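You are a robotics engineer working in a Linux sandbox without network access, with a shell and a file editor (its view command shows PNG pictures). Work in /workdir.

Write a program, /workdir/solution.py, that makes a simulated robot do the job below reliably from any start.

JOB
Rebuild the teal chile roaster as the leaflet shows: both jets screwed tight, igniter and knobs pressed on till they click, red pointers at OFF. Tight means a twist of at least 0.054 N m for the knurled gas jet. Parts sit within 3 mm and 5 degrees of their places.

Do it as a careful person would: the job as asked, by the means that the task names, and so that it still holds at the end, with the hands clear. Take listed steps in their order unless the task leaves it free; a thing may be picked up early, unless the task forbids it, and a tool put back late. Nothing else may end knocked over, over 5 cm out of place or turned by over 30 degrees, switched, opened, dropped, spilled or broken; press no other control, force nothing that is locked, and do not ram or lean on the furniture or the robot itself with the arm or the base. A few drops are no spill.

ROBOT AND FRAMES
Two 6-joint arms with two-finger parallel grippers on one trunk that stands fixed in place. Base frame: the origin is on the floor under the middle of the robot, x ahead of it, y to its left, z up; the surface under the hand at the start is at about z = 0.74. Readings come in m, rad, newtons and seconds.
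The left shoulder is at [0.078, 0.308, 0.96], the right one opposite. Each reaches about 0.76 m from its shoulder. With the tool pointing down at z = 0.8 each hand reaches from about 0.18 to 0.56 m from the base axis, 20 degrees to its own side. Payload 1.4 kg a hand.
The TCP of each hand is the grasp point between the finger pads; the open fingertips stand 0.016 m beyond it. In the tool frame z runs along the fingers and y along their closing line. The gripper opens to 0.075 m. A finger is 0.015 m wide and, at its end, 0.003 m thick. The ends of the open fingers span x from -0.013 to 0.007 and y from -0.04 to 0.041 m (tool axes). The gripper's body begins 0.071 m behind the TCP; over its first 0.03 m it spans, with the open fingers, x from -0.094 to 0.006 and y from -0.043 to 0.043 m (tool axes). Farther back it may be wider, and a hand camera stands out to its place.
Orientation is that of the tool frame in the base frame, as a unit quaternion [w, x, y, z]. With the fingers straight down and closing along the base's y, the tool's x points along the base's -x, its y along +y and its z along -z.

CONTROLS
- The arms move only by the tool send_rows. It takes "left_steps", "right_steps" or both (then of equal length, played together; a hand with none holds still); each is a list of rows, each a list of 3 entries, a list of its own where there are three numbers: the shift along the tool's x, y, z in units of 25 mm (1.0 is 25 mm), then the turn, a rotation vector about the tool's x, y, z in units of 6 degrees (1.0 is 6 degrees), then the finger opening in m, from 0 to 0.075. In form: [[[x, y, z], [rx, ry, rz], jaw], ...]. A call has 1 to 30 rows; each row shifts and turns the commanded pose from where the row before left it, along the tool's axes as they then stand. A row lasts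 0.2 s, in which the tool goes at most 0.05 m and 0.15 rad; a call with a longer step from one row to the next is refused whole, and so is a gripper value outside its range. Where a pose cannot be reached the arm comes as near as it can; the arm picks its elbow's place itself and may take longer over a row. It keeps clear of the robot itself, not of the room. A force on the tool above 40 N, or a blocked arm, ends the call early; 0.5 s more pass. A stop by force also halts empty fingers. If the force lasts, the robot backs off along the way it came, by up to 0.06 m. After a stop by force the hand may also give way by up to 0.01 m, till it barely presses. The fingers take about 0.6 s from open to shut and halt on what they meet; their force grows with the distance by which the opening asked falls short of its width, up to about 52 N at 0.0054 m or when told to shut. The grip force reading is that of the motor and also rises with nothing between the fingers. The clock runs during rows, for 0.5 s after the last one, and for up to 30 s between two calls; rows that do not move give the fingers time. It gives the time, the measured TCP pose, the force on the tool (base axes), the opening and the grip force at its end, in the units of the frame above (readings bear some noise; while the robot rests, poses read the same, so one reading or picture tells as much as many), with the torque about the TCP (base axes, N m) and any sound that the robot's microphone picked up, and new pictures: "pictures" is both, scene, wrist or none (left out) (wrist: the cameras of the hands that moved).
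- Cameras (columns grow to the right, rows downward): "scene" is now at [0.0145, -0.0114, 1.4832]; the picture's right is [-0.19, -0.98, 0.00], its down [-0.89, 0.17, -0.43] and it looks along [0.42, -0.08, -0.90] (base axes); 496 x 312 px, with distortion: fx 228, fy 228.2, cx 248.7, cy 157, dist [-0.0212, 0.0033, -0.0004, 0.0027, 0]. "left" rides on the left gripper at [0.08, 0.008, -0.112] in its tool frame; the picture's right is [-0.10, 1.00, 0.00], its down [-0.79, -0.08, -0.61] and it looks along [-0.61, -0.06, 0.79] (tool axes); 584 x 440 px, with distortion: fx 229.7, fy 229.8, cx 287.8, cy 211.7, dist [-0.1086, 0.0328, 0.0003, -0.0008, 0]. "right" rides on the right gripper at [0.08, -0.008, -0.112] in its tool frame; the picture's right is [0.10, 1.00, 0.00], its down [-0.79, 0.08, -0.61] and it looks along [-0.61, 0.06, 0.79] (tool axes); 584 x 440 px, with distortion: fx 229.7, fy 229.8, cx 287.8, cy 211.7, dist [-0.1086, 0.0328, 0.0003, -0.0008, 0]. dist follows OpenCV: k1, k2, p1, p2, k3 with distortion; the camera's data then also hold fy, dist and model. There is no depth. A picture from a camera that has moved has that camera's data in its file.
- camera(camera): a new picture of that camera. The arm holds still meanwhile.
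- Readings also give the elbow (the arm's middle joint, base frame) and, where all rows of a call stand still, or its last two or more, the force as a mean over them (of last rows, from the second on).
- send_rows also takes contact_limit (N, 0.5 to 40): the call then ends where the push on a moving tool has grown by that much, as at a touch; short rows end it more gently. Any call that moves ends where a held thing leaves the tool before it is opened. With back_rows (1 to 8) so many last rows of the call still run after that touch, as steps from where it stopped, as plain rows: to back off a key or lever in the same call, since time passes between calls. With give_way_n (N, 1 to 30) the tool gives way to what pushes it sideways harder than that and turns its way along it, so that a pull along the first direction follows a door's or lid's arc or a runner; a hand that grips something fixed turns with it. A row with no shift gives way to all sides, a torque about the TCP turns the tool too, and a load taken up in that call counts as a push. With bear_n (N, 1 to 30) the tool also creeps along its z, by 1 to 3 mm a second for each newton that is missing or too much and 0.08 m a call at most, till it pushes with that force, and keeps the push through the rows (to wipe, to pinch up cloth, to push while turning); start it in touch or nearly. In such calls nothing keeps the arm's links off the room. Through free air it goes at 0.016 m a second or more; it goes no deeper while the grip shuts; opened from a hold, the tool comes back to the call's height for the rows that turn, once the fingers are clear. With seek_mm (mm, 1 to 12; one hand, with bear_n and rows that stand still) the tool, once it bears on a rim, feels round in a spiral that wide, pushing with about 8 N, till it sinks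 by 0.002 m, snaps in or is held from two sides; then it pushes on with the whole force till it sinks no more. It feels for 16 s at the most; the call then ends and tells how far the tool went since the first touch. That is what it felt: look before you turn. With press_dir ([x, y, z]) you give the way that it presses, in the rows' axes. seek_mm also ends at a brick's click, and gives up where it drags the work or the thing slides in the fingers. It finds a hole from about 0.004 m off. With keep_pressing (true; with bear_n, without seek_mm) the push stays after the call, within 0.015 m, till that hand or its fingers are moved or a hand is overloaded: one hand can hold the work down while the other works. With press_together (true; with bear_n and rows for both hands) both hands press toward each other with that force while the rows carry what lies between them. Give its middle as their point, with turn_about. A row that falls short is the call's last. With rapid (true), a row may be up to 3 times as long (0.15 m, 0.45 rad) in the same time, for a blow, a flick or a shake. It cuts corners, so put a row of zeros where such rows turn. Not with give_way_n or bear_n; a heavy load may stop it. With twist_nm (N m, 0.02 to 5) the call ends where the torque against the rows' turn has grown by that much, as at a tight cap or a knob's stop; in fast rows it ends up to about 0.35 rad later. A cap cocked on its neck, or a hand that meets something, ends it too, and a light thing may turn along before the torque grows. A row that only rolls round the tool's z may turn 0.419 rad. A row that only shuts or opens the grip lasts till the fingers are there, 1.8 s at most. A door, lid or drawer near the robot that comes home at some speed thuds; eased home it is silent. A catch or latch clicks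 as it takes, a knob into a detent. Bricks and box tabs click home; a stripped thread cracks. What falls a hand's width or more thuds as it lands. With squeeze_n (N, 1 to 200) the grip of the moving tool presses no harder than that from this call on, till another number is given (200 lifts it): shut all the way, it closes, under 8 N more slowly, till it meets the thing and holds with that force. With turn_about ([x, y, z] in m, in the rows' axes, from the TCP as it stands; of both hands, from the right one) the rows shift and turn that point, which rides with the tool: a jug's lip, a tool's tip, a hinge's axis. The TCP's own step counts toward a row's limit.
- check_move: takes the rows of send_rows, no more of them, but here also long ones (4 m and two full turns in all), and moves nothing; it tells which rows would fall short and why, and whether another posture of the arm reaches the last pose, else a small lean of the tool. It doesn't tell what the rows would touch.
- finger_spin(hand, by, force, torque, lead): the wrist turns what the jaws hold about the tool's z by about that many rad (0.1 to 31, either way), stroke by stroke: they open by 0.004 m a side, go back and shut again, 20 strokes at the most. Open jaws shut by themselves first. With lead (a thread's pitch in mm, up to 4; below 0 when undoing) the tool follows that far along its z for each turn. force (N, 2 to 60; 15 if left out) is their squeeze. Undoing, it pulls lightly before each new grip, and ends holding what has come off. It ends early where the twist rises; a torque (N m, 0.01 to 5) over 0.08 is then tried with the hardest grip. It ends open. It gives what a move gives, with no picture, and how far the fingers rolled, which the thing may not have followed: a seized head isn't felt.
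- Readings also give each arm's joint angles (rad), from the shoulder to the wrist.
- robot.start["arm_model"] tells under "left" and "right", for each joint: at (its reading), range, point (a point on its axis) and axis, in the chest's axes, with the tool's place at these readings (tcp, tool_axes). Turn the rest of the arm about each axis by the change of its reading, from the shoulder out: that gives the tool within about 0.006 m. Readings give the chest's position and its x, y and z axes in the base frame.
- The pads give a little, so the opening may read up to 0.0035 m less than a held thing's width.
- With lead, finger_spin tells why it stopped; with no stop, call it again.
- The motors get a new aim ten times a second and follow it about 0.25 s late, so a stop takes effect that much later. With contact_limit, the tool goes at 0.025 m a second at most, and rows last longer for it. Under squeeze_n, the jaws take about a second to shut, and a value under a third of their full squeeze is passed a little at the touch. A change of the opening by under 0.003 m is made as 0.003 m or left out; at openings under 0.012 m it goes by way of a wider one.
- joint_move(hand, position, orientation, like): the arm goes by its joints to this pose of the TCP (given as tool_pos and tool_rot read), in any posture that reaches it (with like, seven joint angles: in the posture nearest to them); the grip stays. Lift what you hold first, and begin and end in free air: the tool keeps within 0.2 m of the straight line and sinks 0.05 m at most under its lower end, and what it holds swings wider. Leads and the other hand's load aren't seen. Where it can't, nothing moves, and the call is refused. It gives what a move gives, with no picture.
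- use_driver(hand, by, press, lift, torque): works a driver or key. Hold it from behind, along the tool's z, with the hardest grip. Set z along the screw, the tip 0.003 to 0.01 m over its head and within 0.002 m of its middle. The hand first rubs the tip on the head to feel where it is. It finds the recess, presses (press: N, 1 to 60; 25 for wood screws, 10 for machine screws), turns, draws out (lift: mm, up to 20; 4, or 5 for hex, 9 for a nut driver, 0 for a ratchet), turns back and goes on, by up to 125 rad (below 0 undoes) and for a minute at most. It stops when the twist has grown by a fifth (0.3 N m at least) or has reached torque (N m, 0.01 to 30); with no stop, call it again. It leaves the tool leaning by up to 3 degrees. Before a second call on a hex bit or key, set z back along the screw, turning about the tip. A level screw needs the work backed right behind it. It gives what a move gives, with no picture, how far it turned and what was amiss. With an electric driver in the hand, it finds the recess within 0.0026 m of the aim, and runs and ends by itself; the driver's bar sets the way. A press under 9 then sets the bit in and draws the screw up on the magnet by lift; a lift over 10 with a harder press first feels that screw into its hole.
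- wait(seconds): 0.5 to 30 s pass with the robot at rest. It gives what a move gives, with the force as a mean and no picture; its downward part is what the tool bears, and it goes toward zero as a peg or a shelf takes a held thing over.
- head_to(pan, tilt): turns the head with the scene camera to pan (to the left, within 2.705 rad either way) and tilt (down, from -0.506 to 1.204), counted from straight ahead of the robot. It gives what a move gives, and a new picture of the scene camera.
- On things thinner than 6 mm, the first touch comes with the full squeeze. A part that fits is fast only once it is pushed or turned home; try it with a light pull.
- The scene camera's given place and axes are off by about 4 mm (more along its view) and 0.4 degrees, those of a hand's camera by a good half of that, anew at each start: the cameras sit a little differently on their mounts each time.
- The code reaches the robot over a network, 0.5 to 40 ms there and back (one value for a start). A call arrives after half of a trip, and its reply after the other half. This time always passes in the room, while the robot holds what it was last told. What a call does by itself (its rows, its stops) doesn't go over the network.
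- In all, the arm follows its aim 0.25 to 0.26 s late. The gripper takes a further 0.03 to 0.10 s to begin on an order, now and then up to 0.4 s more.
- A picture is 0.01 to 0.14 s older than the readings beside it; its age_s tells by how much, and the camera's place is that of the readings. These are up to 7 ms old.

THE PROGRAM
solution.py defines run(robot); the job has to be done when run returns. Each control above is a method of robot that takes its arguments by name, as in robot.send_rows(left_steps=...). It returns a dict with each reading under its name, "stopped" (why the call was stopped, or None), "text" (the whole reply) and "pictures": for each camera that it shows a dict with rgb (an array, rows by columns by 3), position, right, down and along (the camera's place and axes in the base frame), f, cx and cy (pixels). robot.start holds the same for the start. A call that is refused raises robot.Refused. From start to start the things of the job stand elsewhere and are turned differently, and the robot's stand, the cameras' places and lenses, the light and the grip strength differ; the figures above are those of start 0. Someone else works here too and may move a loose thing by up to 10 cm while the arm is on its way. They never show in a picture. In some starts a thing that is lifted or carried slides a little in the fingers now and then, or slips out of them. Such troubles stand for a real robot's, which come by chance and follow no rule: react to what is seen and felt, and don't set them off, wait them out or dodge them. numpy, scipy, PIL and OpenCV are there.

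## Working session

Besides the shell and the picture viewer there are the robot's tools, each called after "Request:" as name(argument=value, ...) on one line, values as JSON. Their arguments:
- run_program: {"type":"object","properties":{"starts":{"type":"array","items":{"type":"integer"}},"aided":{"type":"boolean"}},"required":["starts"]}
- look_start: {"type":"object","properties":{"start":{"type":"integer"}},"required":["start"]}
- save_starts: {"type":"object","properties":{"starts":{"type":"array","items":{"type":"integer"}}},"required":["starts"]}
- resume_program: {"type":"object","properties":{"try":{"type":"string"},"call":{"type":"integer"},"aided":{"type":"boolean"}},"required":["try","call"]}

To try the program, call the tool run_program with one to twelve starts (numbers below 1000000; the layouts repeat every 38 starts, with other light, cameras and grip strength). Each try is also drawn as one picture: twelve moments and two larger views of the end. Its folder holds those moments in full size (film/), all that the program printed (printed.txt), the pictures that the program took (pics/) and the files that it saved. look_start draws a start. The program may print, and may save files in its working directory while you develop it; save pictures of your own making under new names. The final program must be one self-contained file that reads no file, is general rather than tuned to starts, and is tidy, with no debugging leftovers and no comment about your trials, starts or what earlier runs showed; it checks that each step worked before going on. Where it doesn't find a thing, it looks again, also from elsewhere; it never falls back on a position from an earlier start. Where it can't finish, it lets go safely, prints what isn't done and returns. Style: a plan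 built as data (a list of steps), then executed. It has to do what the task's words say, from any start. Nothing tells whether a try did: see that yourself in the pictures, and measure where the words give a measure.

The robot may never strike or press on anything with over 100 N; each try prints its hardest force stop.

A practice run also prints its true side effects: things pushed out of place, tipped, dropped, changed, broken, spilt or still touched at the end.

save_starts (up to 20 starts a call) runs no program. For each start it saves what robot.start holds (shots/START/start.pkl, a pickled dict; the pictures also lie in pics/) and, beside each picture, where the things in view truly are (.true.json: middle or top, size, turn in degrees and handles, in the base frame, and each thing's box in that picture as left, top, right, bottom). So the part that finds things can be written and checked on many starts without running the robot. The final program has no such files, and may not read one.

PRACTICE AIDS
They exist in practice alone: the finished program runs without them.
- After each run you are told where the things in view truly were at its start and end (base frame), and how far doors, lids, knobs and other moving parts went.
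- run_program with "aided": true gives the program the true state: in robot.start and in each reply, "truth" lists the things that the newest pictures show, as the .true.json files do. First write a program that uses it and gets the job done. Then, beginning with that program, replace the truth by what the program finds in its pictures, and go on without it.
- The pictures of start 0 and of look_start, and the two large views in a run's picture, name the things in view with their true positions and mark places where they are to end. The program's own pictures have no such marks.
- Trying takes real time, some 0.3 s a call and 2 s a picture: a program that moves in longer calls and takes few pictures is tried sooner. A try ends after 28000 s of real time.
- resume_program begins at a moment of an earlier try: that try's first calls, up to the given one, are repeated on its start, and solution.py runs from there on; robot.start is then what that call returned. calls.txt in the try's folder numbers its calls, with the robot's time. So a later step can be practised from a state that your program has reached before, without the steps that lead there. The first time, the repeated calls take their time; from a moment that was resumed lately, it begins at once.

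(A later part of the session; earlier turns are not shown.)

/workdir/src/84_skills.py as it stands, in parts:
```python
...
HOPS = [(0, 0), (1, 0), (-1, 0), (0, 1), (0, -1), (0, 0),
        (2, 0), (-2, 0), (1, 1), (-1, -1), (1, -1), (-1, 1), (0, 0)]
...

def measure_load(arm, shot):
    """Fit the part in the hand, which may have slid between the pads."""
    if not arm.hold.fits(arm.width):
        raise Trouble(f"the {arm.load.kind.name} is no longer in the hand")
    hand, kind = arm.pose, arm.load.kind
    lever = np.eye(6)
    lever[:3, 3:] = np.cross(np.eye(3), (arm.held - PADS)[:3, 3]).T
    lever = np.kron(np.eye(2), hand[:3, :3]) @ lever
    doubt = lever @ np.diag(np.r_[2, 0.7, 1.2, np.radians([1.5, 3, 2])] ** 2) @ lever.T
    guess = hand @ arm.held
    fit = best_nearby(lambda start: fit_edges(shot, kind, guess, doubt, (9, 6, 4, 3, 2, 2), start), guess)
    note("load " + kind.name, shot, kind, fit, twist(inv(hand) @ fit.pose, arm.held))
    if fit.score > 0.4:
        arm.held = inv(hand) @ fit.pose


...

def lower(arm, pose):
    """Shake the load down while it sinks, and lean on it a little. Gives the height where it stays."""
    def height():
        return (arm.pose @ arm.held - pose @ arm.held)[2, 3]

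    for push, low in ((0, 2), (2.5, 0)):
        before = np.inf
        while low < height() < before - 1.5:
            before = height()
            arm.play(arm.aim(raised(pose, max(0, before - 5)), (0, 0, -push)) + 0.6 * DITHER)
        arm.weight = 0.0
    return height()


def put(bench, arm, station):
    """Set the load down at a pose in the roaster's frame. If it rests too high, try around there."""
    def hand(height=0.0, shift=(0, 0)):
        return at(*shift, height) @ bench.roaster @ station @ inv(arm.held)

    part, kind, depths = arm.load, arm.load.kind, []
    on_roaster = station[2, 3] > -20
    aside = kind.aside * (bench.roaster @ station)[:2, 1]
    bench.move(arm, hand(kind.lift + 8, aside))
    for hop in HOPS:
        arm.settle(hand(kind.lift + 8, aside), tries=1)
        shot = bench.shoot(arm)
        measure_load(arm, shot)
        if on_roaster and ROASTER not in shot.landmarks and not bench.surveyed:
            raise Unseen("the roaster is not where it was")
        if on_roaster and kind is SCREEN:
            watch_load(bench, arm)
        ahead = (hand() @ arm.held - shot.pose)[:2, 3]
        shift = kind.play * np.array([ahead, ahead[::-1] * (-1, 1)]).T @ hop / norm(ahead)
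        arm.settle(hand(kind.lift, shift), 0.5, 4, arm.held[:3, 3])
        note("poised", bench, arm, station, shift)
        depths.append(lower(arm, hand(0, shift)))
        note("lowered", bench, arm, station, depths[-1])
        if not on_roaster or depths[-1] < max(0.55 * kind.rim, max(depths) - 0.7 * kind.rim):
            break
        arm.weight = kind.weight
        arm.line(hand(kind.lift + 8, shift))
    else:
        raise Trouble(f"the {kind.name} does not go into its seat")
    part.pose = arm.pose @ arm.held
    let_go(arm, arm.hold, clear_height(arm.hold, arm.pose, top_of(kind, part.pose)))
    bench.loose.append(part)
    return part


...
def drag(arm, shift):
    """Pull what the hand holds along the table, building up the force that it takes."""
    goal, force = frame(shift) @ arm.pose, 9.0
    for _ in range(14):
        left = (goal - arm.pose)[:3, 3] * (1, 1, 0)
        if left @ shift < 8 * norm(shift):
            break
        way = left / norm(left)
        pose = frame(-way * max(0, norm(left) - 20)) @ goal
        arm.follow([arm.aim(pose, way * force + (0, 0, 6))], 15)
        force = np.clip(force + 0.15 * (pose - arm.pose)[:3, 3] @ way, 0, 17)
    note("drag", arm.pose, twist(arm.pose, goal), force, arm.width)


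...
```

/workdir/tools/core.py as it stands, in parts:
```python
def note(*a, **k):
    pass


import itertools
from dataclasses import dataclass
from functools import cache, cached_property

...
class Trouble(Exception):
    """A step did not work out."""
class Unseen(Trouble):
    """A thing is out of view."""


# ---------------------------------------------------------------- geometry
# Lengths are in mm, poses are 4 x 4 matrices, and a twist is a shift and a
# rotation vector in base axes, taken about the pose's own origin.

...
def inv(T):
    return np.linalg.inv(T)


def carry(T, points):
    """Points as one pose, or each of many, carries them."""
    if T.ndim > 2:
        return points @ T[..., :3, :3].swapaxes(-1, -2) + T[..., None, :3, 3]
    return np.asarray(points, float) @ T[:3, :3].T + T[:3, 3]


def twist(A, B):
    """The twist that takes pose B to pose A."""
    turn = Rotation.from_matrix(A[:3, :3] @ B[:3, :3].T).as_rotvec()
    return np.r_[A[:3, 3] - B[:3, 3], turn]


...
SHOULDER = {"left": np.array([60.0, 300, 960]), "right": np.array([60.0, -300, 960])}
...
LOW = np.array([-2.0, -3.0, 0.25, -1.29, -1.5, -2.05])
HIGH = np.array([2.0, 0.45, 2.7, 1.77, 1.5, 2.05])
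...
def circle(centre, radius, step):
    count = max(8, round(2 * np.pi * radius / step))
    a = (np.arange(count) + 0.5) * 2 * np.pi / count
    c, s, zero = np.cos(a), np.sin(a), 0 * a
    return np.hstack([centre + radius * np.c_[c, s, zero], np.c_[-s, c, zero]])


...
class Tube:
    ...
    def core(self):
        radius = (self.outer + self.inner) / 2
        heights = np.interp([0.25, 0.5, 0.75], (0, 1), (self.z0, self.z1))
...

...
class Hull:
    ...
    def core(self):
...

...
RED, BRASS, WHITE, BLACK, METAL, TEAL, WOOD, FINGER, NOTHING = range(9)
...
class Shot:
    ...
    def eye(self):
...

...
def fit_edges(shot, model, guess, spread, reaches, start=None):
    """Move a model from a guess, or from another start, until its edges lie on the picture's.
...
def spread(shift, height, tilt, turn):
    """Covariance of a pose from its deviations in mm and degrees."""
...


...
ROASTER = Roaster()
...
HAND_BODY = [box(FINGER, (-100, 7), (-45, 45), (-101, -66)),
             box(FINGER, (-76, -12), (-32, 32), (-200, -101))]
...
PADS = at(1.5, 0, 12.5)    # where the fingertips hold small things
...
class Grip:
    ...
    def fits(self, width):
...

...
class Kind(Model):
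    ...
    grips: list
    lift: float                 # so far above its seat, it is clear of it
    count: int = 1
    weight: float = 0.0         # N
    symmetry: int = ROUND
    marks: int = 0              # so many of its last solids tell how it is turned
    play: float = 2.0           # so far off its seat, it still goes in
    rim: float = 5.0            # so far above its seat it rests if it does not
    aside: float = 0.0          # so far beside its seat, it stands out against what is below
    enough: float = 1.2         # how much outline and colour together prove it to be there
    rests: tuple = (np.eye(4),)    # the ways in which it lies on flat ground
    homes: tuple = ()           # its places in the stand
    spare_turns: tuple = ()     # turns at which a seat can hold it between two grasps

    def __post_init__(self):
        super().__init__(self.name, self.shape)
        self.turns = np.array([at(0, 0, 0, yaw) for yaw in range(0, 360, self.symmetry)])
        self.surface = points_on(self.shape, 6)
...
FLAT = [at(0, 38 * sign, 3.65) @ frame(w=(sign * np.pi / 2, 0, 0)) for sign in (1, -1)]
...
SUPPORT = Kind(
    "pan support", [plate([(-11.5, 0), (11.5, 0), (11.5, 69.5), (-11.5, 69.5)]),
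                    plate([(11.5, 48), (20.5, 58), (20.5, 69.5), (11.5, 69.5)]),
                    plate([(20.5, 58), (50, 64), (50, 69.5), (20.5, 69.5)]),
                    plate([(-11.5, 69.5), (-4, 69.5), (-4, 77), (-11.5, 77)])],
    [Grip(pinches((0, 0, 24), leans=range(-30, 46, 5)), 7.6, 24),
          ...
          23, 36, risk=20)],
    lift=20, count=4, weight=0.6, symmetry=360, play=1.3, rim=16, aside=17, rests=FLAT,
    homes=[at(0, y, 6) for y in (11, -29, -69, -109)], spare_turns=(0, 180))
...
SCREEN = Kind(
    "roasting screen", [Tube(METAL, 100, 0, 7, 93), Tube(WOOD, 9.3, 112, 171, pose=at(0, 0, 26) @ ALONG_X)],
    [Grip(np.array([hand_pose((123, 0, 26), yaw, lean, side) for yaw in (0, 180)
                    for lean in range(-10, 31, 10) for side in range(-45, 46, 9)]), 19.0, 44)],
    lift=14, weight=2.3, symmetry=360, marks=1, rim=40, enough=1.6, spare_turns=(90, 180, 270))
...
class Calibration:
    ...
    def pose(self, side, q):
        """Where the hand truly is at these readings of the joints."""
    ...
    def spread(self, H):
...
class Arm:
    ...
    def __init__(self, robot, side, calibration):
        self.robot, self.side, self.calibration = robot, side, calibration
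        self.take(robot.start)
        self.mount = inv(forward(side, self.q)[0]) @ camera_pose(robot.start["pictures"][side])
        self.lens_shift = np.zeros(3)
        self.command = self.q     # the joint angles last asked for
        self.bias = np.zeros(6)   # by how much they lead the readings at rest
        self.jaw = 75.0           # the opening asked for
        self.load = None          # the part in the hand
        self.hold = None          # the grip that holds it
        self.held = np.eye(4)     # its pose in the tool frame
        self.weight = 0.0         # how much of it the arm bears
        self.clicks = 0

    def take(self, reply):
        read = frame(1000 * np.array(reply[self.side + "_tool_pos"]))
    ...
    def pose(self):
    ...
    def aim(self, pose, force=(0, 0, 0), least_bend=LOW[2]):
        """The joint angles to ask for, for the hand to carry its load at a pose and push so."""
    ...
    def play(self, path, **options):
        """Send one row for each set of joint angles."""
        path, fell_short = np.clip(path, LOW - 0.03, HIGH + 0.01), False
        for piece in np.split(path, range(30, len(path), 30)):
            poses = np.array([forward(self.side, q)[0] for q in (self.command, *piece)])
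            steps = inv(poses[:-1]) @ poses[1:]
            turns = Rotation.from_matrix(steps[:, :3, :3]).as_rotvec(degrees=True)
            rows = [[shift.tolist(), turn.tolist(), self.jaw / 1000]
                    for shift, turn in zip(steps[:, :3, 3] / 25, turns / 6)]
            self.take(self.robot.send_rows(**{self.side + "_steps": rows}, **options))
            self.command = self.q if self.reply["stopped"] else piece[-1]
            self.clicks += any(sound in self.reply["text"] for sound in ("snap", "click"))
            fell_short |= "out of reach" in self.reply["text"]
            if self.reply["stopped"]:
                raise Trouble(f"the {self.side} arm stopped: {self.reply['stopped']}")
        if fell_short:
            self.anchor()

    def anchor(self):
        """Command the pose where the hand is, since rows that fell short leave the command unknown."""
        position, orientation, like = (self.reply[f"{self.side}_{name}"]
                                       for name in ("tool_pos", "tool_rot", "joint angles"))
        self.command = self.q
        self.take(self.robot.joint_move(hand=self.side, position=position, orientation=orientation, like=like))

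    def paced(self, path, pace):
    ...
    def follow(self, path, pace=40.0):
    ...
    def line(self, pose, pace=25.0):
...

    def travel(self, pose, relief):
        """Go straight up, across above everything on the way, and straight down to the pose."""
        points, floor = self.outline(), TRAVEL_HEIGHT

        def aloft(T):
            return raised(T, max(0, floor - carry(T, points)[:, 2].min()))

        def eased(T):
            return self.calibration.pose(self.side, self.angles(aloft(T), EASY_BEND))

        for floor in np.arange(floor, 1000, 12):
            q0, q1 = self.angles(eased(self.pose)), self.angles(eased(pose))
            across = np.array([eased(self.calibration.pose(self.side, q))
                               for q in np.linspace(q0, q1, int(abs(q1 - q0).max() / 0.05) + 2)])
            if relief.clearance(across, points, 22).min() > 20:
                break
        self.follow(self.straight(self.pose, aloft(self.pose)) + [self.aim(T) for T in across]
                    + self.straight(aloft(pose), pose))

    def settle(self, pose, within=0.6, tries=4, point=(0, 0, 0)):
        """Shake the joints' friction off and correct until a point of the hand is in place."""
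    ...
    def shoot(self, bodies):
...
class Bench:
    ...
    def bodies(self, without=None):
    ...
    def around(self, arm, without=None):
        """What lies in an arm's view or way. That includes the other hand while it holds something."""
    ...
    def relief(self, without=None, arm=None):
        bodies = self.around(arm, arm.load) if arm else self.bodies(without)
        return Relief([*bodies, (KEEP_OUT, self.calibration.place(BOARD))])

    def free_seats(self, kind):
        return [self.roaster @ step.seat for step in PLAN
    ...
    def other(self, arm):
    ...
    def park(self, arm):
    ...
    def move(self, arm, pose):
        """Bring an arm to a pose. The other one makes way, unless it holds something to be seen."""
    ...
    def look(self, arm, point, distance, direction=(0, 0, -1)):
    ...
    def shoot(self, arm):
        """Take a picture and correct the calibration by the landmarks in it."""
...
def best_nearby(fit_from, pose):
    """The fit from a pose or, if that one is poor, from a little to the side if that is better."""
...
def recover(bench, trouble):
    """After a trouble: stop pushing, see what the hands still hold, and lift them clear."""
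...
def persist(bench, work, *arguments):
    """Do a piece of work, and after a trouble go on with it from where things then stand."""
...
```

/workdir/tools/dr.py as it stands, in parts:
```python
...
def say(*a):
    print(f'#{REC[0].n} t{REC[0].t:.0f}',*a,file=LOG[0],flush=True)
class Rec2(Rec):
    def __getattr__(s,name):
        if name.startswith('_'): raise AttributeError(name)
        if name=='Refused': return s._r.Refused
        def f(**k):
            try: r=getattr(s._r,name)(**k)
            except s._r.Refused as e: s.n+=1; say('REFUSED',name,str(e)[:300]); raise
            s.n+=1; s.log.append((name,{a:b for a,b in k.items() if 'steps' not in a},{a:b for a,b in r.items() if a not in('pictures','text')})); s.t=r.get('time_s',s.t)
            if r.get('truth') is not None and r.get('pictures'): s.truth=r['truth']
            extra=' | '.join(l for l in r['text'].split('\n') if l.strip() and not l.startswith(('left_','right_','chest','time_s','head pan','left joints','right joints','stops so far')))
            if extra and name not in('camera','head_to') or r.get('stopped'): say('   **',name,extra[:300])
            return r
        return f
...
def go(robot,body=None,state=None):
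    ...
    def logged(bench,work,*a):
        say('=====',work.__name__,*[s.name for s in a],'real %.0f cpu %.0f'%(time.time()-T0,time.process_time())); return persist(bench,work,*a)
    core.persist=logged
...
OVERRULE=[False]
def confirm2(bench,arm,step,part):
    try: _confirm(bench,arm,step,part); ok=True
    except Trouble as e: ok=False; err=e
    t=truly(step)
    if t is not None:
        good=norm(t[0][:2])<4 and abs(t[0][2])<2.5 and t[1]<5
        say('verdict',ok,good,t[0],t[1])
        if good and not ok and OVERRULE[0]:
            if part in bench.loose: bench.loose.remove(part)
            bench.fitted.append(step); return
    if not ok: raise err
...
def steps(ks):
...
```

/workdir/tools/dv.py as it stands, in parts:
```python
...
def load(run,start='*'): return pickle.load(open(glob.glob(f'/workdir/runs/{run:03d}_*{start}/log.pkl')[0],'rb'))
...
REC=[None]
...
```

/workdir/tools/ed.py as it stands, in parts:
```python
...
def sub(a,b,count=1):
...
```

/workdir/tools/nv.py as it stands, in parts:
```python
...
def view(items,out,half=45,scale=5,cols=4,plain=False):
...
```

```bash
cd /workdir; cat src/30_solids.py src/40_vision.py
```

```text
# ------------------------------------------------------------------ solids
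# A shape is a list of tubes and convex hulls, and a body is a shape and its pose.
# Each solid gives its edges as rows of (point, tangent), points on its surface
# and in its core, its footprint, and the distance at which rays enter it.

def segment(a, b, step):
    a, b = np.array(a, float), np.array(b, float)
    count = max(1, round(norm(b - a) / step))
    share = (np.arange(count)[:, None] + 0.5) / count
    return np.hstack([a + share * (b - a), np.tile((b - a) / norm(b - a), (count, 1))])


def circle(centre, radius, step):
    count = max(8, round(2 * np.pi * radius / step))
    a = (np.arange(count) + 0.5) * 2 * np.pi / count
    c, s, zero = np.cos(a), np.sin(a), 0 * a
    return np.hstack([centre + radius * np.c_[c, s, zero], np.c_[-s, c, zero]])


def outline(corners, step):
    return np.vstack([segment(a, b, step) for a, b in zip(corners, np.roll(corners, -1, 0))])


def carry_edges(T, edges):
    return np.hstack([carry(T, edges[:, :3]), edges[:, 3:6] @ T[:3, :3].T, edges[:, 6:]])


def shadow(points):
    return points[ConvexHull(points[:, :2]).vertices]


class Tube:
    def __init__(self, colour, outer, z0, z1, inner=0.0, pose=np.eye(4)):
        self.colour, self.outer, self.inner = colour, outer, inner
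        self.z0, self.z1, self.pose, self.back = z0, z1, pose, inv(pose)

    def rims(self, step):
        return [circle((0, 0, z), r, step) for r in (self.outer, self.inner) if r
                for z in (self.z0, self.z1)]

    def points(self, step):
        return carry(self.pose, np.vstack(self.rims(step))[:, :3])

    def core(self):
        radius = (self.outer + self.inner) / 2
        heights = np.interp([0.25, 0.5, 0.75], (0, 1), (self.z0, self.z1))
        return carry(self.pose, np.vstack([circle((0, 0, z), radius, 10) for z in heights])[:, :3])

    def footprint(self, pose):
        """The outline from above, and that of the hole if there is one."""
        rims = [carry(pose @ self.pose, rim[:, :3]) for rim in self.rims(3)]
        return [shadow(np.vstack(rims[:2]))] + rims[3:]

    def edges(self, eye, step):
        eye = carry(self.back, eye)
        edges = self.rims(step)
        if norm(eye[:2]) > self.outer:
            half = np.arccos(self.outer / norm(eye[:2]))
            for a in np.arctan2(eye[1], eye[0]) + np.array([half, -half]):
                x, y = self.outer * np.cos(a), self.outer * np.sin(a)
                edges.append(segment((x, y, self.z0), (x, y, self.z1), step))
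        return carry_edges(self.pose, np.vstack(edges))

    def entry(self, eye, rays):
        o, d = carry(self.back, eye), rays @ self.back[:3, :3].T + 1e-9
        a, b = (d[:, :2] ** 2).sum(1), d[:, :2] @ o[:2]

        def within(radius):
            half = np.sqrt(np.maximum(b * b - a * (o[:2] @ o[:2] - radius ** 2), 0))
            return (-b - half) / a, (-b + half) / a

        t0, t1 = (self.z0 - o[2]) / d[:, 2], (self.z1 - o[2]) / d[:, 2]
        enter, leave = within(self.outer)
        enter = np.maximum(enter, np.minimum(t0, t1))
        leave = np.minimum(leave, np.maximum(t0, t1))
        bore_in, bore_out = within(self.inner)
        enter = np.where((enter > bore_in) & (enter < bore_out), bore_out, enter)
        return np.where((enter < leave) & (enter > 0), enter, np.inf)


class Hull:
    def __init__(self, colour, corners):
        self.colour = colour
        hull = ConvexHull(corners)
        self.planes = np.unique(hull.equations.round(6), axis=0)
        self.creases = [hull.points[np.delete(face, k)]
                        for i, face in enumerate(hull.simplices)
                        for k, j in enumerate(hull.neighbors[i])
                        if i < j and hull.equations[i, :3] @ hull.equations[j, :3] < 0.999]
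        self.corners = hull.points[hull.vertices]

    def points(self, step):
        lines = [segment(a, b, step)[:, :3] for a, b in itertools.combinations(self.corners, 2)
                 if (self.planes @ np.r_[(a + b) / 2, 1]).max() > -0.01]
        points = np.vstack([self.corners, *lines])
        _, kept = np.unique((points / step).round(), axis=0, return_index=True)
        return np.vstack([self.corners, points[kept]])

    def core(self):
        middle = self.corners.mean(0)
        points = self.points(np.ptp(self.corners, axis=0).max() / 4) - middle
        return np.vstack([middle + 0.4 * points[::2], middle + 0.85 * points])

    def footprint(self, pose):
        return [shadow(carry(pose, self.corners))]

    def edges(self, eye, step):
        return np.vstack([segment(a, b, step) for a, b in self.creases])

    def entry(self, eye, rays):
        rate = rays @ self.planes[:, :3].T + 1e-12
        t = -(self.planes[:, :3] @ eye + self.planes[:, 3]) / rate
        enter = np.where(rate < 0, t, -np.inf).max(1)
        leave = np.where(rate > 0, t, np.inf).min(1)
        return np.where((enter < leave) & (enter > 0), enter, np.inf)


def box(colour, xs, ys, zs, pose=np.eye(4)):
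    return Hull(colour, carry(pose, list(itertools.product(xs, ys, zs))))


def points_on(shape, step):
    return np.vstack([solid.points(step) for solid in shape])


def cast(bodies, eye, rays):
    """Distance and colour of what each ray meets first among these bodies."""
    depth, colour = np.full(len(rays), np.inf), np.full(len(rays), NOTHING)
    for shape, pose in bodies:
        origin, local = carry(inv(pose), eye), rays @ pose[:3, :3]
        for solid in shape:
            t = solid.entry(origin, local)
            colour[t < depth] = solid.colour
            depth = np.minimum(depth, t)
    return depth, colour


def paint(image, outlines, value, corner, step=1.0):
    """Fill a footprint in an image whose rows run along x and columns along y."""
    cells = [((points[:, :2] - corner) / step * 16)[:, ::-1].round().astype(np.int32)
             for points in outlines]
    return cv2.fillPoly(image, cells, value, shift=4)


TABLE = 740.0


class Relief:
    """The height of everything known, on a grid of one mm."""

    CORNER, SIZE = np.array([0, -800]), np.array([1000, 1600])

    def __init__(self, bodies):
        self.maps = {0: np.full(self.SIZE, TABLE, np.float32)}
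        layers = [(carry(pose, solid.points(30))[:, 2].max(), solid.footprint(pose))
                  for shape, pose in bodies for solid in shape]
        for top, outlines in sorted(layers, key=lambda layer: layer[0]):
            paint(self.maps[0], outlines, max(TABLE, top), self.CORNER)

    def height(self, points, margin=0):
        """The greatest height within a margin around each point."""
        if margin not in self.maps:
            kernel = cv2.getStructuringElement(cv2.MORPH_ELLIPSE if margin < 10 else cv2.MORPH_RECT,
                                               (2 * margin + 1,) * 2)
            self.maps[margin] = cv2.dilate(self.maps[0], kernel)
        cells = np.clip(points[..., :2] - self.CORNER + 0.5, 0, self.SIZE - 1).astype(int)
        return self.maps[margin][cells[..., 0], cells[..., 1]]

    def clearance(self, poses, points, margin):
        """By how much the points stay above everything, at one pose or at each of many."""
        points = carry(poses, points)
        return (points[..., 2] - self.height(points, margin)).min(-1)


# ------------------------------------------------------------------ vision

# Colours of solids. Where two meet, the edge is told by the first of them.
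RED, BRASS, WHITE, BLACK, METAL, TEAL, WOOD, FINGER, NOTHING = range(9)
TABLE_GREEN = np.array([106, 128, 110], np.float32)


def ramp(x, low, high):
    return np.clip((x - low) / (high - low), 0, 1)


def camera_pose(picture):
    T = frame(1000 * np.array(picture["position"]))
    axes = np.transpose([picture["right"], picture["down"], picture["along"]])
    T[:3, :3] = Rotation.from_matrix(axes).as_matrix()
    return T


class Shot:
    """A picture, its camera's pose, and the known bodies that may hide things in it."""

    def __init__(self, picture, pose, bodies=()):
        self.rgb, self.pose, self.bodies = picture["rgb"], pose, list(bodies)
        self.focal = np.array([picture["f"], picture.get("fy", picture["f"])])
        self.centre = np.array([picture["cx"], picture["cy"]])
        self.dist = np.array(picture.get("dist", np.zeros(5)), float)
        self.bands, self.likeness = colour_maps(self.rgb)
        self.landmarks = []    # those that were made out in it

    @property
    def eye(self):
        return self.pose[:3, 3]

    def project(self, points):
        Y = (np.asarray(points, float) - self.eye) @ self.pose[:3, :3]
        depth = np.maximum(Y[..., 2], 0.3 * norm(Y))
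        x, y = Y[..., 0] / depth, Y[..., 1] / depth
        r2 = x * x + y * y
        k1, k2, p1, p2, k3 = self.dist
        gain = 1 + r2 * (k1 + r2 * (k2 + r2 * k3))
        u = x * gain + 2 * p1 * x * y + p2 * (r2 + 2 * x * x)
        v = y * gain + 2 * p2 * x * y + p1 * (r2 + 2 * y * y)
        return np.stack([u, v], -1) * self.focal + self.centre

    def rays(self, pixels):
        flat = ((np.asarray(pixels, float) - self.centre) / self.focal).reshape(-1, 1, 2)
        flat = cv2.undistortPoints(flat, np.eye(3), self.dist)[:, 0]
        rays = np.c_[flat, np.ones(len(flat))] @ self.pose[:3, :3].T
        return rays / norm(rays)[:, None]

    def inside(self, pixels, border=3):
        size = np.array(self.rgb.shape[1::-1])
        return ((pixels >= border) & (pixels < size - border)).all(-1)

    def sample(self, image, pixels):
        """Values of an image at a two-dimensional array of pixel positions."""
        return np.concatenate([cv2.remap(image, np.float32(pixels[k:k + 30000]), None, cv2.INTER_LINEAR,
                                         borderMode=cv2.BORDER_REPLICATE)
                               for k in range(0, len(pixels), 30000)])

    def others(self, shape):
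        return [body for body in self.bodies if body[0] is not shape]

    def sees(self, points, shape, pose=None, slack=1.0):
        """Which points on a shape lie in the picture, unhidden. Given its pose, it hides some itself."""
        bodies = self.others(shape) + ([] if pose is None else [(shape, pose)])
        rays = points - self.eye
        depth, _ = cast(bodies, self.eye, rays / norm(rays)[:, None])
        return self.inside(self.project(points)) & (depth > norm(rays) - slack)

    @cached_property
    def unhidden(self):
        """An image that is 1 where the hand is out of the way."""
        pixels = np.mgrid[2:self.rgb.shape[1]:4, 2:self.rgb.shape[0]:4].T
        _, colour = cast(self.bodies[:1], self.eye, self.rays(pixels))
        free = cv2.erode(np.float32(colour != FINGER).reshape(pixels.shape[:2]), np.ones((3, 3)))
        return cv2.resize(free, self.rgb.shape[1::-1])

    def blank(self, bodies):
        """Take the colours of known bodies out, so that nothing else is found in them."""
        for shape, pose in bodies:
            for solid in shape:
                rim = cv2.convexHull(np.int32(self.project(carry(pose, solid.points(10))).round()))
                cv2.fillConvexPoly(self.likeness[solid.colour], rim, 0)
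                cv2.polylines(self.likeness[solid.colour], [rim], True, 0, 4)

    def likeness_at(self, colour, points):
        """How like a colour a two-dimensional array of points looks, and which are in view."""
        pixels = self.project(points)
        seen = self.sample(self.unhidden, pixels) * self.inside(pixels)
        return self.sample(self.likeness[colour], pixels) * seen, seen


def colour_maps(rgb):
    """For each colour, a band in which it stands out and each pixel's likeness to it."""
    rgb = cv2.GaussianBlur(rgb.astype(np.float32), (0, 0), 0.7)
    r, g, b = cv2.split(rgb)
    table = rgb[(g > 1.1 * r) & (g < 1.5 * r) & (g > 1.02 * b)]
    r, g, b = cv2.split(rgb * TABLE_GREEN / np.median([*table[::20], *[TABLE_GREEN] * 50], 0))
    level = (r + g + b) / 3 + 12
    red, yellow = (r - g) / level, (r + 0.5 * g - 1.5 * b) / (1.5 * level)
    teal, light, pale = (g + b - 2 * r) / (2 * level), np.log(level / 127), np.log((b + 12) / 122)
    tint = np.hypot(2 * red, yellow)
    bands = {RED: red / 2, BRASS: yellow, WHITE: pale, BLACK: -light, METAL: -tint,
             TEAL: teal, WOOD: red}
    grey = ramp(red, -0.125, -0.07) * ramp(tint, 0.42, 0.28)
    likeness = {RED: ramp(red, 0.3, 0.6), BRASS: ramp(yellow, 0.52, 0.68),
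                WHITE: grey * ramp(tint, 0.33, 0.22) * ramp(light, -0.5, -0.1),
                BLACK: grey * ramp(light, -0.3, -0.6),
                METAL: grey * ramp(light, -0.9, -0.5), TEAL: ramp(teal, 0.35, 0.55),
                WOOD: ramp(red, 0.03, 0.12)}
    return np.dstack([bands[colour] for colour in range(FINGER)]), likeness


def edge_normals(shot, edges):
    """Pixel positions of edge points, and unit vectors toward the edges' left."""
    pixels = shot.project(edges[:, :3])
    along = shot.project(edges[:, :3] + 0.1 * edges[:, 3:6]) - pixels
    along /= norm(along)[:, None] + 1e-12
    return pixels, np.c_[along[:, 1], -along[:, 0]]


def edge_profiles(shot, image, pixels, normals, reach):
    """The image across each edge point, in half pixels, smoothed along the edge."""
    steps = np.arange(-reach - 2, reach + 2.01, 0.5)
    across = pixels[:, None] + steps[:, None] * normals[:, None]
    along = 0.8 * np.c_[-normals[:, 1], normals[:, 0]][:, None]
    return sum(shot.sample(image, across + k * along) for k in (-1, 0, 1)) / 3


def best_peaks(response, reach):
    """Offset in pixels and weight of the best peak near the middle of each row."""
    steps = 0.5 * (np.arange(response.shape[1]) - (response.shape[1] - 1) / 2)
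    middle = response[:, 1:-1]
    peaks = (middle >= response[:, :-2]) & (middle > response[:, 2:])
    merit = np.where(peaks, middle * np.exp(-(steps[1:-1] / reach) ** 2), 0)
    rows, best = np.arange(len(response)), merit.argmax(1) + 1
    before, peak, after = (response[rows, best + k] for k in (-1, 0, 1))
    found = merit.max(1) > 0
    offset = steps[best] + 0.25 * (before - after) / np.minimum(before - 2 * peak + after, -1e-9)
    return np.where(found, offset, 0), np.where(found, ramp(peak, 0, 0.15) ** 2, 0)


@dataclass
class Fit:
    pose: np.ndarray
    score: float           # the share of the model's edges that were found in place
    count: int             # how many of its edge points were in view
    information: np.ndarray


def fit_edges(shot, model, guess, spread, reaches, start=None):
    """Move a model from a guess, or from another start, until its edges lie on the picture's.

    spread is the covariance of the guess, and reaches are the distances in
    pixels over which edges are looked for, round by round. Blur may swell or
    shrink the whole outline a little, which is fitted along with the pose."""
    pose, prior = guess if start is None else start, block_diag(inv(spread), model.swell ** -2)
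    for reach in reaches:
        try:
            points, pixels, normals, offset, weight = model.measure(shot, pose, reach)
        except Unseen:
            return Fit(guess, 0.0, 0, 0 * spread)
        shifts = np.stack([((shot.project(points + 0.1 * e) - pixels) * normals).sum(1) / 0.1
                           for e in np.eye(3)], 1)
        J = np.c_[shifts, np.cross(points - pose[:3, 3], shifts), np.ones(len(points))]
        step, pull = np.zeros(7), prior @ np.r_[twist(pose, guess), 0]
        for k in range(6):
            scale = max(0.6, 0.6 * reach * 0.7 ** k)
            robust = weight / (1 + ((offset - J @ step) / scale) ** 2) ** 2
            information = J.T @ (J * robust[:, None])
            step = np.linalg.solve(information + prior, J.T @ (robust * offset) - pull)
        pose = nudge(pose, step[:6])
    score = weight[abs(offset - J @ step) < 1].sum() / max(20, len(weight))
    information -= np.outer(information[6], information[6]) / (information + prior)[6, 6]
    return Fit(pose, score, len(weight), information[:6, :6])


def spread(shift, height, tilt, turn):
    """Covariance of a pose from its deviations in mm and degrees."""
    return np.diag(np.r_[shift, shift, height, np.radians([tilt, tilt, turn])] ** 2)


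def grid(centre, reach, step):
    """Points at height zero, in rows along x and columns along y."""
    xs, ys = (np.arange(-r, r + 1e-6, s) for r, s in np.broadcast(np.broadcast_to(reach, 2), step))
    return np.dstack(np.meshgrid(centre[0] + xs, centre[1] + ys, 0.0, indexing="ij"))


def best_apart(places, scores, apart, count):
    """Indices of the best scores whose places lie apart from each other."""
    scores, chosen = scores.copy(), []
    while len(chosen) < count and scores.max() > -np.inf:
        chosen.append(scores.argmax())
        scores[norm(places - places[chosen[-1]]) < apart] = -np.inf
    return chosen
```

```bash
cd /workdir; cat src/50_roaster.py; cat tools/dv.py | head -60; cat tools/ed.py tools/build.py; cat tools/nv.py
```

```text
# ------------------------------------------------------------- the roaster
# Its frame: origin in the middle of the burner on the top face, x toward the
# back, y to the left of someone who stands at the knobs.

STUDS = [(0.0, 22.3), (0.0, -22.3)]
SOCKET = (-75.1, 0.0)
STEMS = [(-139.8, 56.0), (-139.8, -56.0)]
SLOT_ANGLES = (45, 135, 225, 315)


class Roaster:
    name, level, swell = "roaster", 800.0, 0.001
    body = [box(TEAL, (-175, 110), (-125, 125), (-54, -1)),
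            box(METAL, (-99, 104), (-118, 118), (-2, -0.7))]
    fittings = ([Tube(METAL, 45, 0, 6.6, 40.2), Tube(METAL, 9.4, 0, 8.7, pose=at(*SOCKET, 0))]
                + [Tube(BRASS, 3, 0, 9, pose=at(*p, 0)) for p in STUDS]
                + [Tube(BRASS, 3, 0, 17, pose=at(*p, 0)) for p in STEMS]
                + [box(METAL, (86, 117), (-7.5, 7.5), (0, 16.3), at(0, 0, 0, a))
                   for a in SLOT_ANGLES])
    shape = body + fittings

    def __init__(self):
        """Rows of point, tangent, band, order (1 a step, 2 a line) and sign."""
        def oblong(x0, x1, half, z, step):
            return outline(np.array([(x0, -half, z), (x1, -half, z),
                                     (x1, half, z), (x0, half, z)]), step)

        plain, dark, paint = (BLACK, 1, 0), (BLACK, 1, 1), (BLACK, 2, -1)
        marks = [(oblong(-99.2, 104.3, 118.1, -0.7, 6), (TEAL, 1, -1)),
                 (circle((0, 0, 6.6), 45.1, 6), plain), (circle((0, 0, 6.6), 40.2, 5), plain),
                 (circle((*SOCKET, 8.7), 2.8, 2), dark), (circle((*SOCKET, 8.7), 9.4, 4), plain)]
        marks += [(carry_edges(at(0, 0, 0, a), oblong(89.6, 113.7, 3.75, 16.3, 3)), dark)
                  for a in SLOT_ANGLES]
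        strokes = [(-2.1, 37.6, 7.1, 37.6), (-2.1, 31, 7.1, 31), (-2.1, 26, 7.1, 26),
                   (2.5, 35.8, 2.5, 32.8), (-0.6, -25.5, 5.2, -25.5), (-0.6, -26.5, -0.6, -30.5),
                   (27.9, 0.6, 34.3, 0.6), (34.3, -0.4, 34.3, -3.9),
                   (27.9, -6.4, 34.3, -6.4), (34.3, -7.4, 34.3, -10.9)]
        lettering = np.vstack([segment((a, b, 0), (c, d, 0), 2.5) for a, b, c, d in strokes]
                              + [circle((2.3, -35, 0), 2.9, 3), circle((31.1, 7.1, 0), 3.2, 3)])
        for stem in STEMS:
            marks += [(circle((*stem, 0.3), 6.9, 3), (BRASS, 1, 1)),
                      (carry_edges(at(*stem, 0), lettering), paint)]
        self.edges = np.vstack([np.c_[rows, np.tile(kind, (len(rows), 1))] for rows, kind in marks])

    def measure(self, shot, pose, reach):
        edges = carry_edges(pose, self.edges)
        edges = edges[shot.sees(edges[:, :3], self.shape, pose, slack=3)]
        if len(edges) < 10:
            raise Unseen("the roaster is out of view")
        pixels, normals = edge_normals(shot, edges)
        band, order, sign = edges[:, 6].astype(int), edges[:, 7:8], edges[:, 8:9]
        profile = edge_profiles(shot, shot.bands, pixels, normals, reach)
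        profile = profile[np.arange(len(edges)), :, band]
        response = np.where(order == 1, profile[:, 5:-1] - profile[:, 1:-5],
                            profile[:, 3:-3] - (profile[:, 6:] + profile[:, :-6]) / 2)
        response = np.where(sign == 0, abs(response), response * sign)
        return edges[:, :3], pixels, normals, *best_peaks(response, reach)

    def candidates(self, shot, guess, reach, step, turns, count):
        """The poses around a guess at which the teal in the picture fits best."""
        offsets, poses, scores = grid((0, 0), reach, step).reshape(-1, 3), [], []
        for turn in turns:
            pose = guess @ at(0, 0, 0, turn)
            points = carry(pose, grid((-32, 0), (216, 180), 12).reshape(-1, 3))
            points = points[shot.sees(points, self.shape, pose, slack=40)]
            if len(points) == 0:
                raise Unseen("the roaster is out of view")
            rays = (points - shot.eye) / norm(points - shot.eye)[:, None]
            depth, colour = cast([(self.body, pose)], shot.eye, rays)
            points[colour != NOTHING] = (shot.eye + rays * depth[:, None])[colour != NOTHING]
            teal, _ = shot.likeness_at(TEAL, points + offsets[:, None])
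            scores.append(teal @ np.where(colour == TEAL, 1.0, -0.7) / max(1, (colour == TEAL).sum()))
            poses += [frame(offset) @ pose for offset in offsets]
        scores, poses = np.concatenate(scores), np.array(poses)
        return poses[best_apart(poses[:, :3, 3], scores, 2 * step, count)]


ROASTER = Roaster()


"""dev helpers around core"""
import sys; sys.path.insert(0,'/workdir/tools')
from core import *
import core, pickle, glob, time, os
from mont import mont
np.set_printoptions(precision=1,suppress=True,linewidth=170)
def save(f,im): cv2.imwrite('/workdir/v/'+f,im[...,::-1])
def load(run,start='*'): return pickle.load(open(glob.glob(f'/workdir/runs/{run:03d}_*{start}/log.pkl')[0],'rb'))
def fmt(T): return '(%.1f %.1f %.1f | yaw %.1f tilt %.1f)'%(*T[:3,3],yaw_of(T),tilt_of(T))
def fmtw(d): return '(%.1f %.1f %.1f | %.1f %.1f %.1f)'%(*d[:3],*np.degrees(d[3:]))
def true_roaster(truth):
    t=[t for t in truth if t['name']=='chile roaster'][0]
    return at(t['centre'][0]*1000,t['centre'][1]*1000,800,t['yaw']+90)@at(21.7,0,0)
def dots(im,px,col,scale,r=6):
    for q in px:
        if np.isfinite(q).all() and abs(q).max()<2000: cv2.circle(im,tuple((((q+.5)*scale-.5)*8).round().astype(int)),r,col,-1,cv2.LINE_AA,3)
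def big(shot,scale=2,gamma=0.75): return cv2.resize((255*(shot.rgb/255.)**gamma).astype(np.uint8),None,fx=scale,fy=scale,interpolation=cv2.INTER_CUBIC)
def draw(shot,model,pose,scale=2,im=None):
    im=big(shot,scale) if im is None else im
    P,px,n,off,w=model.measure(shot,pose,2); ok=(w>0.2)&(abs(off)<1)
    dots(im,px[ok],(0,255,0),scale); dots(im,px[~ok],(255,0,0),scale); return im
def wire(shot,shape,pose,scale=2,im=None,col=(255,0,255),step=2,hide=True):
    im=big(shot,scale) if im is None else im
    P=carry(pose,np.vstack([s.edges(carry(inv(pose),shot.eye),step) for s in shape])[:,:3])
    if hide:
        r=P-shot.eye; P=P[cast([(shape,pose)],shot.eye,r/norm(r)[:,None])[0]>norm(r)-0.5]
    dots(im,shot.project(P),col,scale,5); return im
def crop(im,shot,p,half,scale):
    c=((shot.project(p)+.5)*scale).astype(int); h=int(half*scale)
    im=cv2.copyMakeBorder(im,4*h,4*h,4*h,4*h,cv2.BORDER_CONSTANT); c=np.clip(c,-2*h,[im.shape[1]-6*h,im.shape[0]-6*h])+4*h
    return im[c[1]-h:c[1]+h,c[0]-h:c[0]+h]
class Fake:
    def __init__(s,start): s.start=start

class Rec:
    """records calls, keeps truth, numbers calls"""
    def __init__(s,robot): s._r=robot; s.start=robot.start; s.log=[('start',{},robot.start)]; s.n=0; s.truth=list(robot.start.get('truth') or []); s.t=0; s.notes=[]
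    def __getstate__(s): return dict(start=s.start,n=s.n,truth=s.truth,t=s.t)
    def __setstate__(s,d): s.__dict__.update(d); s.log=[]; s.notes=[]
    def __getattr__(s,name):
        if name.startswith('_'): raise AttributeError(name)
        if name=='Refused': return s._r.Refused
        def f(**k):
            r=getattr(s._r,name)(**k); s.n+=1; s.log.append((name,k,r)); s.t=r.get('time_s',s.t)
            if r.get('truth'): s.truth=r['truth']
            extra=' | '.join(l for l in r['text'].split('\n') if l.strip() and not l.startswith(('left_','right_','chest','time_s','head pan','left joints','right joints')))
            if extra and name not in('camera','head_to') or r.get('stopped'): print(f'   #{s.n} t{s.t:.0f} {name}: {extra[:400]}')
            return r
        return f
REC=[None]
def say(*a): print(f'#{REC[0].n} t{REC[0].t:.0f}',*a,flush=True)
def _note(tag,*a):
    rec=REC[0]
    if len(a)>=3 and isinstance(a[2],Fit):
        shot,model,fit=a[:3]; say(tag,fmt(fit.pose),'score %.2f n %d'%(fit.score,fit.count),*[fmtw(x) if isinstance(x,np.ndarray) and x.shape==(6,) else x for x in a[3:]])
        keep(tag,shot,fit.pose)
    else: say(tag,*[fmt(x) if isinstance(x,np.ndarray) and x.shape==(4,4) else fmtw(x) if isinstance(x,np.ndarray) and x.shape==(6,) else '%.2f'%x if isinstance(x,float) else x for x in a])
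def keep(tag,shot,pose=None,**k):
    rec=REC[0]
    rec.notes.append(dict(tag=tag,n=rec.n,pic=dict(rgb=shot.rgb,f=shot.focal[0],fy=shot.focal[1],cx=shot.centre[0],cy=shot.centre[1],dist=shot.dist),cam=shot.pose.copy(),bodies=list(shot.bodies),pose=pose,truth=rec.truth,**k))
import glob
def sub(a,b,count=1):
    hits=[(f,open(f).read()) for f in sorted(glob.glob('/workdir/src/*.py'))]
    hits=[(f,s) for f,s in hits if a in s]
    n=sum(s.count(a) for f,s in hits)
    assert n==count,(n,a)
    for f,s in hits: open(f,'w').write(s.replace(a,b))
import glob,sys
src=''.join(open(f).read() for f in sorted(glob.glob('/workdir/src/*.py')))
open('/workdir/tools/core.py','w').write(src)
if 'final' in sys.argv: open('/workdir/solution.py','w').write(src.rstrip()+'\n')
print(src.count('\n'),'lines')
"""nv.py run start out n1,n2.. [tagprefix] [half] : crops of fits"""
import sys; sys.path.insert(0,'/workdir/tools')
from dr import *
def model_of(tag): return next((m for m in (*KINDS,*LANDMARKS) if tag.endswith(m.name)),None)
def view(items,out,half=45,scale=5,cols=4,plain=False):
    ims=[];lab=[]
    for n in items:
        m=model_of(n['tag']); s=reshot(n); c=carry(n['pose'],middle(m)) if isinstance(m,Kind) else n['pose'][:3,3]
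        if plain: ims.append(crop(big(s,scale),s,c,half,scale)[...,::-1]); lab.append('')
        ims.append(crop(wire(s,m.shape,n['pose'],scale,step=1.5),s,c,half,scale)[...,::-1]); lab.append(f"#{n['n']} {n['tag']}")
    cv2.imwrite('/workdir/v/'+out,mont(ims,cols,1,lab))
def pickn(run,start,calls,pre=('inspect','load','again')):
    return [n for n in notes(run,start) if n['n'] in calls and n['tag'].startswith(pre)]
if __name__=='__main__':
    a=sys.argv; half=int(a[5]) if len(a)>5 else 45
    view(pickn(int(a[1]),'start'+a[2],list(map(int,a[3].split(','))),tuple(a[4].split(',')) if len(a)>4 else ('inspect','load','again')),'a.png',half,max(1,round(200/half)),plain=len(a)>6)
```

```bash
cd /workdir; cat > /tmp/e1.py <<'EOF'
import sys; sys.path.insert(0,'/workdir/tools')
from ed import sub
sub('''import itertools
from dataclasses''','''import itertools
from contextlib import suppress
from dataclasses''')
sub('''    """A thing is out of view."""
''','''    """A thing is out of view."""


class Blocked(Trouble):
    """An arm does not get where it is sent."""
''')
sub('''        self.clicks = 0

    def take''','''        self.adrift = False       # whether rows fell short, which leaves the command unknown
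        self.clicks = 0

    def take''')
sub('''        path, fell_short = np.clip(path, LOW - 0.03, HIGH + 0.01), False
''','''        path = np.clip(path, LOW - 0.03, HIGH + 0.01)
''')
sub('''            fell_short |= "out of reach" in self.reply["text"]
            if self.reply["stopped"]:
                raise Trouble(f"the {self.side} arm stopped: {self.reply['stopped']}")
        if fell_short:
            self.anchor()
''','''            self.adrift |= "out of reach" in self.reply["text"]
            if why := self.reply["stopped"]:
                raise (Blocked if "blocked" in why else Trouble)(f"the {self.side} arm stopped: {why}")
        if self.adrift:
            self.anchor()
''')
sub('''        """Command the pose where the hand is, since rows that fell short leave the command unknown."""''','''        """Command the pose where the hand is."""''')
sub('''        self.take(self.robot.joint_move(hand=self.side, position=position, orientation=orientation, like=like))
''','''        with suppress(self.robot.Refused):
            self.take(self.robot.joint_move(hand=self.side, position=position, orientation=orientation, like=like))
            self.adrift = False
''')
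sub('''        arm.follow([arm.aim(pose, way * force + (0, 0, 6))], 15)
''','''        with suppress(Blocked):
            arm.follow([arm.aim(pose, way * force + (0, 0, 6))], 15)
''')
sub('''    def travel(self, pose, relief):''','''    def airspace(self):
        """A shape over the wrist and forearm, which the other hand has to keep out of."""
        elbow = 1000 * np.array(self.reply[self.side + "_elbow"])
        corners = np.vstack([carry(self.pose, HAND_BODY[1].corners), circle(elbow, 40, 30)[:, :3]])
        return [Hull(FINGER, np.vstack([corners, corners + (0, 0, 500)]))]

    def travel(self, pose, relief):''')
sub('''        bodies = self.around(arm, arm.load) if arm else self.bodies(without)
''','''        bodies = self.around(arm, arm.load) if arm else self.bodies(without)
        if arm and self.other(arm).load:
            bodies.append((self.other(arm).airspace(), np.eye(4)))
''')
s=open('/workdir/src/84_skills.py').read()
a=s.index('def measure_load'); b=s.index('def lower(')
s=s[:a]+'''def slack(arm, slides, turns):
    """The covariance of the load's pose, if it may have moved by so much between the pads."""
    lever = np.eye(6)
    lever[:3, 3:] = np.cross(np.eye(3), (arm.held - PADS)[:3, 3]).T
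    lever = np.kron(np.eye(2), arm.pose[:3, :3]) @ lever
    return lever @ np.diag(np.r_[slides, np.radians(turns)] ** 2) @ lever.T


def fit_load(arm, shot, doubt, reaches, enough):
    guess, kind = arm.pose @ arm.held, arm.load.kind
    fit = best_nearby(lambda start: fit_edges(shot, kind, guess, doubt, reaches, start), guess)
    note("load " + kind.name, shot, kind, fit, twist(inv(arm.pose) @ fit.pose, arm.held))
    if fit.score > enough:
        arm.held = inv(arm.pose) @ fit.pose


def watch(bench, arm, distance):
    """A picture of an arm's load from the side, taken by the other hand."""
    watcher = bench.other(arm)
    side = np.sign(SHOULDER[watcher.side][1])
    shot = bench.look(watcher, (arm.pose @ arm.held)[:3, 3], distance, (0.3, -0.9 * side, -1))
    bench.park(watcher)
    return shot


def measure_load(bench, arm):
    """Fit the part in the hand. Its own camera sees a support edge on, and little of the screen."""
    shot, kind = bench.shoot(arm), arm.load.kind
    if not arm.hold.fits(arm.width):
        raise Trouble(f"the {kind.name} is no longer in the hand")
    if kind is SUPPORT:
        fit_load(arm, watch(bench, arm, 240), slack(arm, (3, 0.1, 3), (0.1, 3, 0.1)), (6, 4, 3, 2, 2), 0.5)
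    else:
        fit_load(arm, shot, slack(arm, (2, 0.7, 1.2), (1.5, 3, 2)), (9, 6, 4, 3, 2, 2), 0.4)
    if kind is SCREEN and (arm.pose @ arm.held - arm.pose)[1, 3] * np.sign(SHOULDER[arm.side][1]) < -50:
        fit_load(arm, watch(bench, arm, 270), spread(4, 6, 4, 2), (12, 9, 6, 4, 3, 2, 2), 0.4)
    return shot


'''+s[b:]
a=s.index('    on_roaster = station[2, 3] > -20'); b=s.index('        ahead = (hand() @ arm.held')
s=s[:a]+'''    on_roaster = station[2, 3] > -20
    bench.move(arm, hand(kind.lift + 8))
    for hop in HOPS:
        if kind is not SUPPORT or hop == (0, 0):
            arm.settle(hand(kind.lift + 8), tries=1)
            shot = measure_load(bench, arm)
        if on_roaster and ROASTER not in shot.landmarks and not bench.surveyed:
            raise Unseen("the roaster is not where it was")
'''+s[b:]
s=s.replace("arm.line(hand(kind.lift + 8, shift))","arm.line(hand(kind.lift + 6, shift))")
open('/workdir/src/84_skills.py','w').write(s)
sub('''    aside: float = 0.0          # so far beside its seat, it stands out against what is below
''','')
sub("play=1.3, rim=16, aside=17, rests=FLAT","play=1.8, rim=16, rests=FLAT")
EOF
python /tmp/e1.py && python tools/build.py
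python - <<'EOF'
s=open('/workdir/tools/dr.py').read()
s=s.replace("""        def f(**k):
            try: r=getattr(s._r,name)(**k)""","""        def f(**k):
            if s.t>DEADLINE[0]: DEADLINE[0]=1e9; raise Overtime()
            try: r=getattr(s._r,name)(**k)""")
s=s.replace("class Rec2(Rec):","DEADLINE=[1e9]; CAP=[None]\nclass Overtime(Exception): pass\nclass Rec2(Rec):")
s=s.replace("time.process_time())); return persist(bench,work,*a)","time.process_time())); DEADLINE[0]=REC[0].t+CAP[0] if CAP[0] else 1e9; return persist(bench,work,*a)")
s=s.replace("""            except Trouble as e:
                say('TROUBLE GIVEN UP',e); core.persist(b,stand_back)""","""            except (Trouble,Overtime) as e:
                say('TROUBLE GIVEN UP',repr(e))
                if isinstance(e,Overtime): core.recover(b,e)
                try: core.persist(b,stand_back)
                except (Trouble,Overtime) as e: say('TROUBLE STUCK',repr(e)); return
                if 2<k<8 or k<2:
                    pass""")
open('/workdir/tools/dr.py','w').write(s)
EOF
cat > solution.py <<'EOF'
import sys; sys.path.insert(0,'/workdir/tools')
from dr import *
def run(robot):
    core.PATIENCE=4; OVERRULE[0]=True; CAP[0]=320
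    go(robot, steps(range(15)))
EOF
cat tools/t_plan.py | head -40; cat tools/fake.py | head -80
```

```text
2047 lines
from fake import *
for s in range(int(sys.argv[1]),38,2):
    b=fake_bench(s)
    for step in PLAN[:8]: b.loose.remove(next(p for p in b.loose if p.kind is step.kind)); b.fitted.append(step)
    print(s,' '.join(plan(b,step) for step in PLAN[8:]),flush=True)
import sys; sys.path.insert(0,'/workdir/tools')
from dv import *
core.note=lambda *a:None
START=pickle.load(open('/workdir/shots/0/start.pkl','rb'))
def fake_bench(s,drag=True,L=None,flip=0):
    b=Bench(Fake(START)); L=L or layout(s); c=b.calibration; rng=np.random.default_rng(s)
    R=true_roaster(L)
    if drag: R[0,3]=352 if abs(yaw_of(R))<90 else 327
    c.put(ROASTER,R,1,1)
    sup=sorted([part_pose(t) for t in L if t['name']=='pan support'],key=lambda T:T[1,3])
    S=sup[0]@at(0,109,-6); S=at(*S[:2,3],740,wrap(yaw_of(S),180)); c.put(STAND,S,1,1); c.put(BOARD,at(S[0,3]+112,S[1,3]+590,740),1,1)
    for t in L:
        if t['name'] in KINDNAMES:
            T=part_pose(t); k=kind_of(t)
            if k is IGNITER and t['tilt']>45: T=at(*(1000*np.array(t['centre'][:2])),740,t['yaw']+180*flip)@at(3,0,0)@k.rests[1]
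            if k is KNOB: T=T@at(0,0,0,rng.choice([0,180]))
            if k is not SUPPORT: b.loose.append(Part(k,T))
    b.loose+=[Part(SUPPORT,h) for h in b.homes(SUPPORT)]
    for k in(JET,IGNITER):
        for h in b.homes(k):
            if b.missing(k) and all(norm((p.pose-h)[:3,3])>10 for p in b.loose): b.loose.append(Part(k,h))
    return b
def lean(T): return np.degrees(np.arccos(-T[2,2]))*(1 if T[2,0]<=0 else -1)
def plan(b,step):
    txt=''
    for n in range(5):
        r=min((Route(b,p,step) for p in b.loose if p.kind is step.kind),key=lambda r:r.cost)
        if r.cost>HOPELESS: txt+=' FAIL%.0f'%r.cost; break
        a=r.arm; W=r.part.pose@r.grasp; a.hold=r.grip; a.held=inv(r.grasp); a.load=r.part; b.loose.remove(r.part)
        d=Route(b,r.part,step); a.load=None; b.loose.append(r.part); V=d.station@r.grasp
        txt+=('%.0f'%r.cost if n==0 else '+')+a.side[0].upper()+'%s%.0f/%.1f>%.0f'%('abc'[step.kind.grips.index(r.grip)],lean(W),a.angles(W)[2],lean(V))
        r.part.pose=d.station
        if d.final: break
    b.loose.remove(r.part); b.fitted.append(step); return txt
if __name__=='__main__':
    for s in map(int,sys.argv[1:]):
        b=fake_bench(s); t0=time.time()
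        print(s,' '.join(plan(b,step) for step in PLAN),'t%.0f'%(time.time()-t0),flush=True)
```

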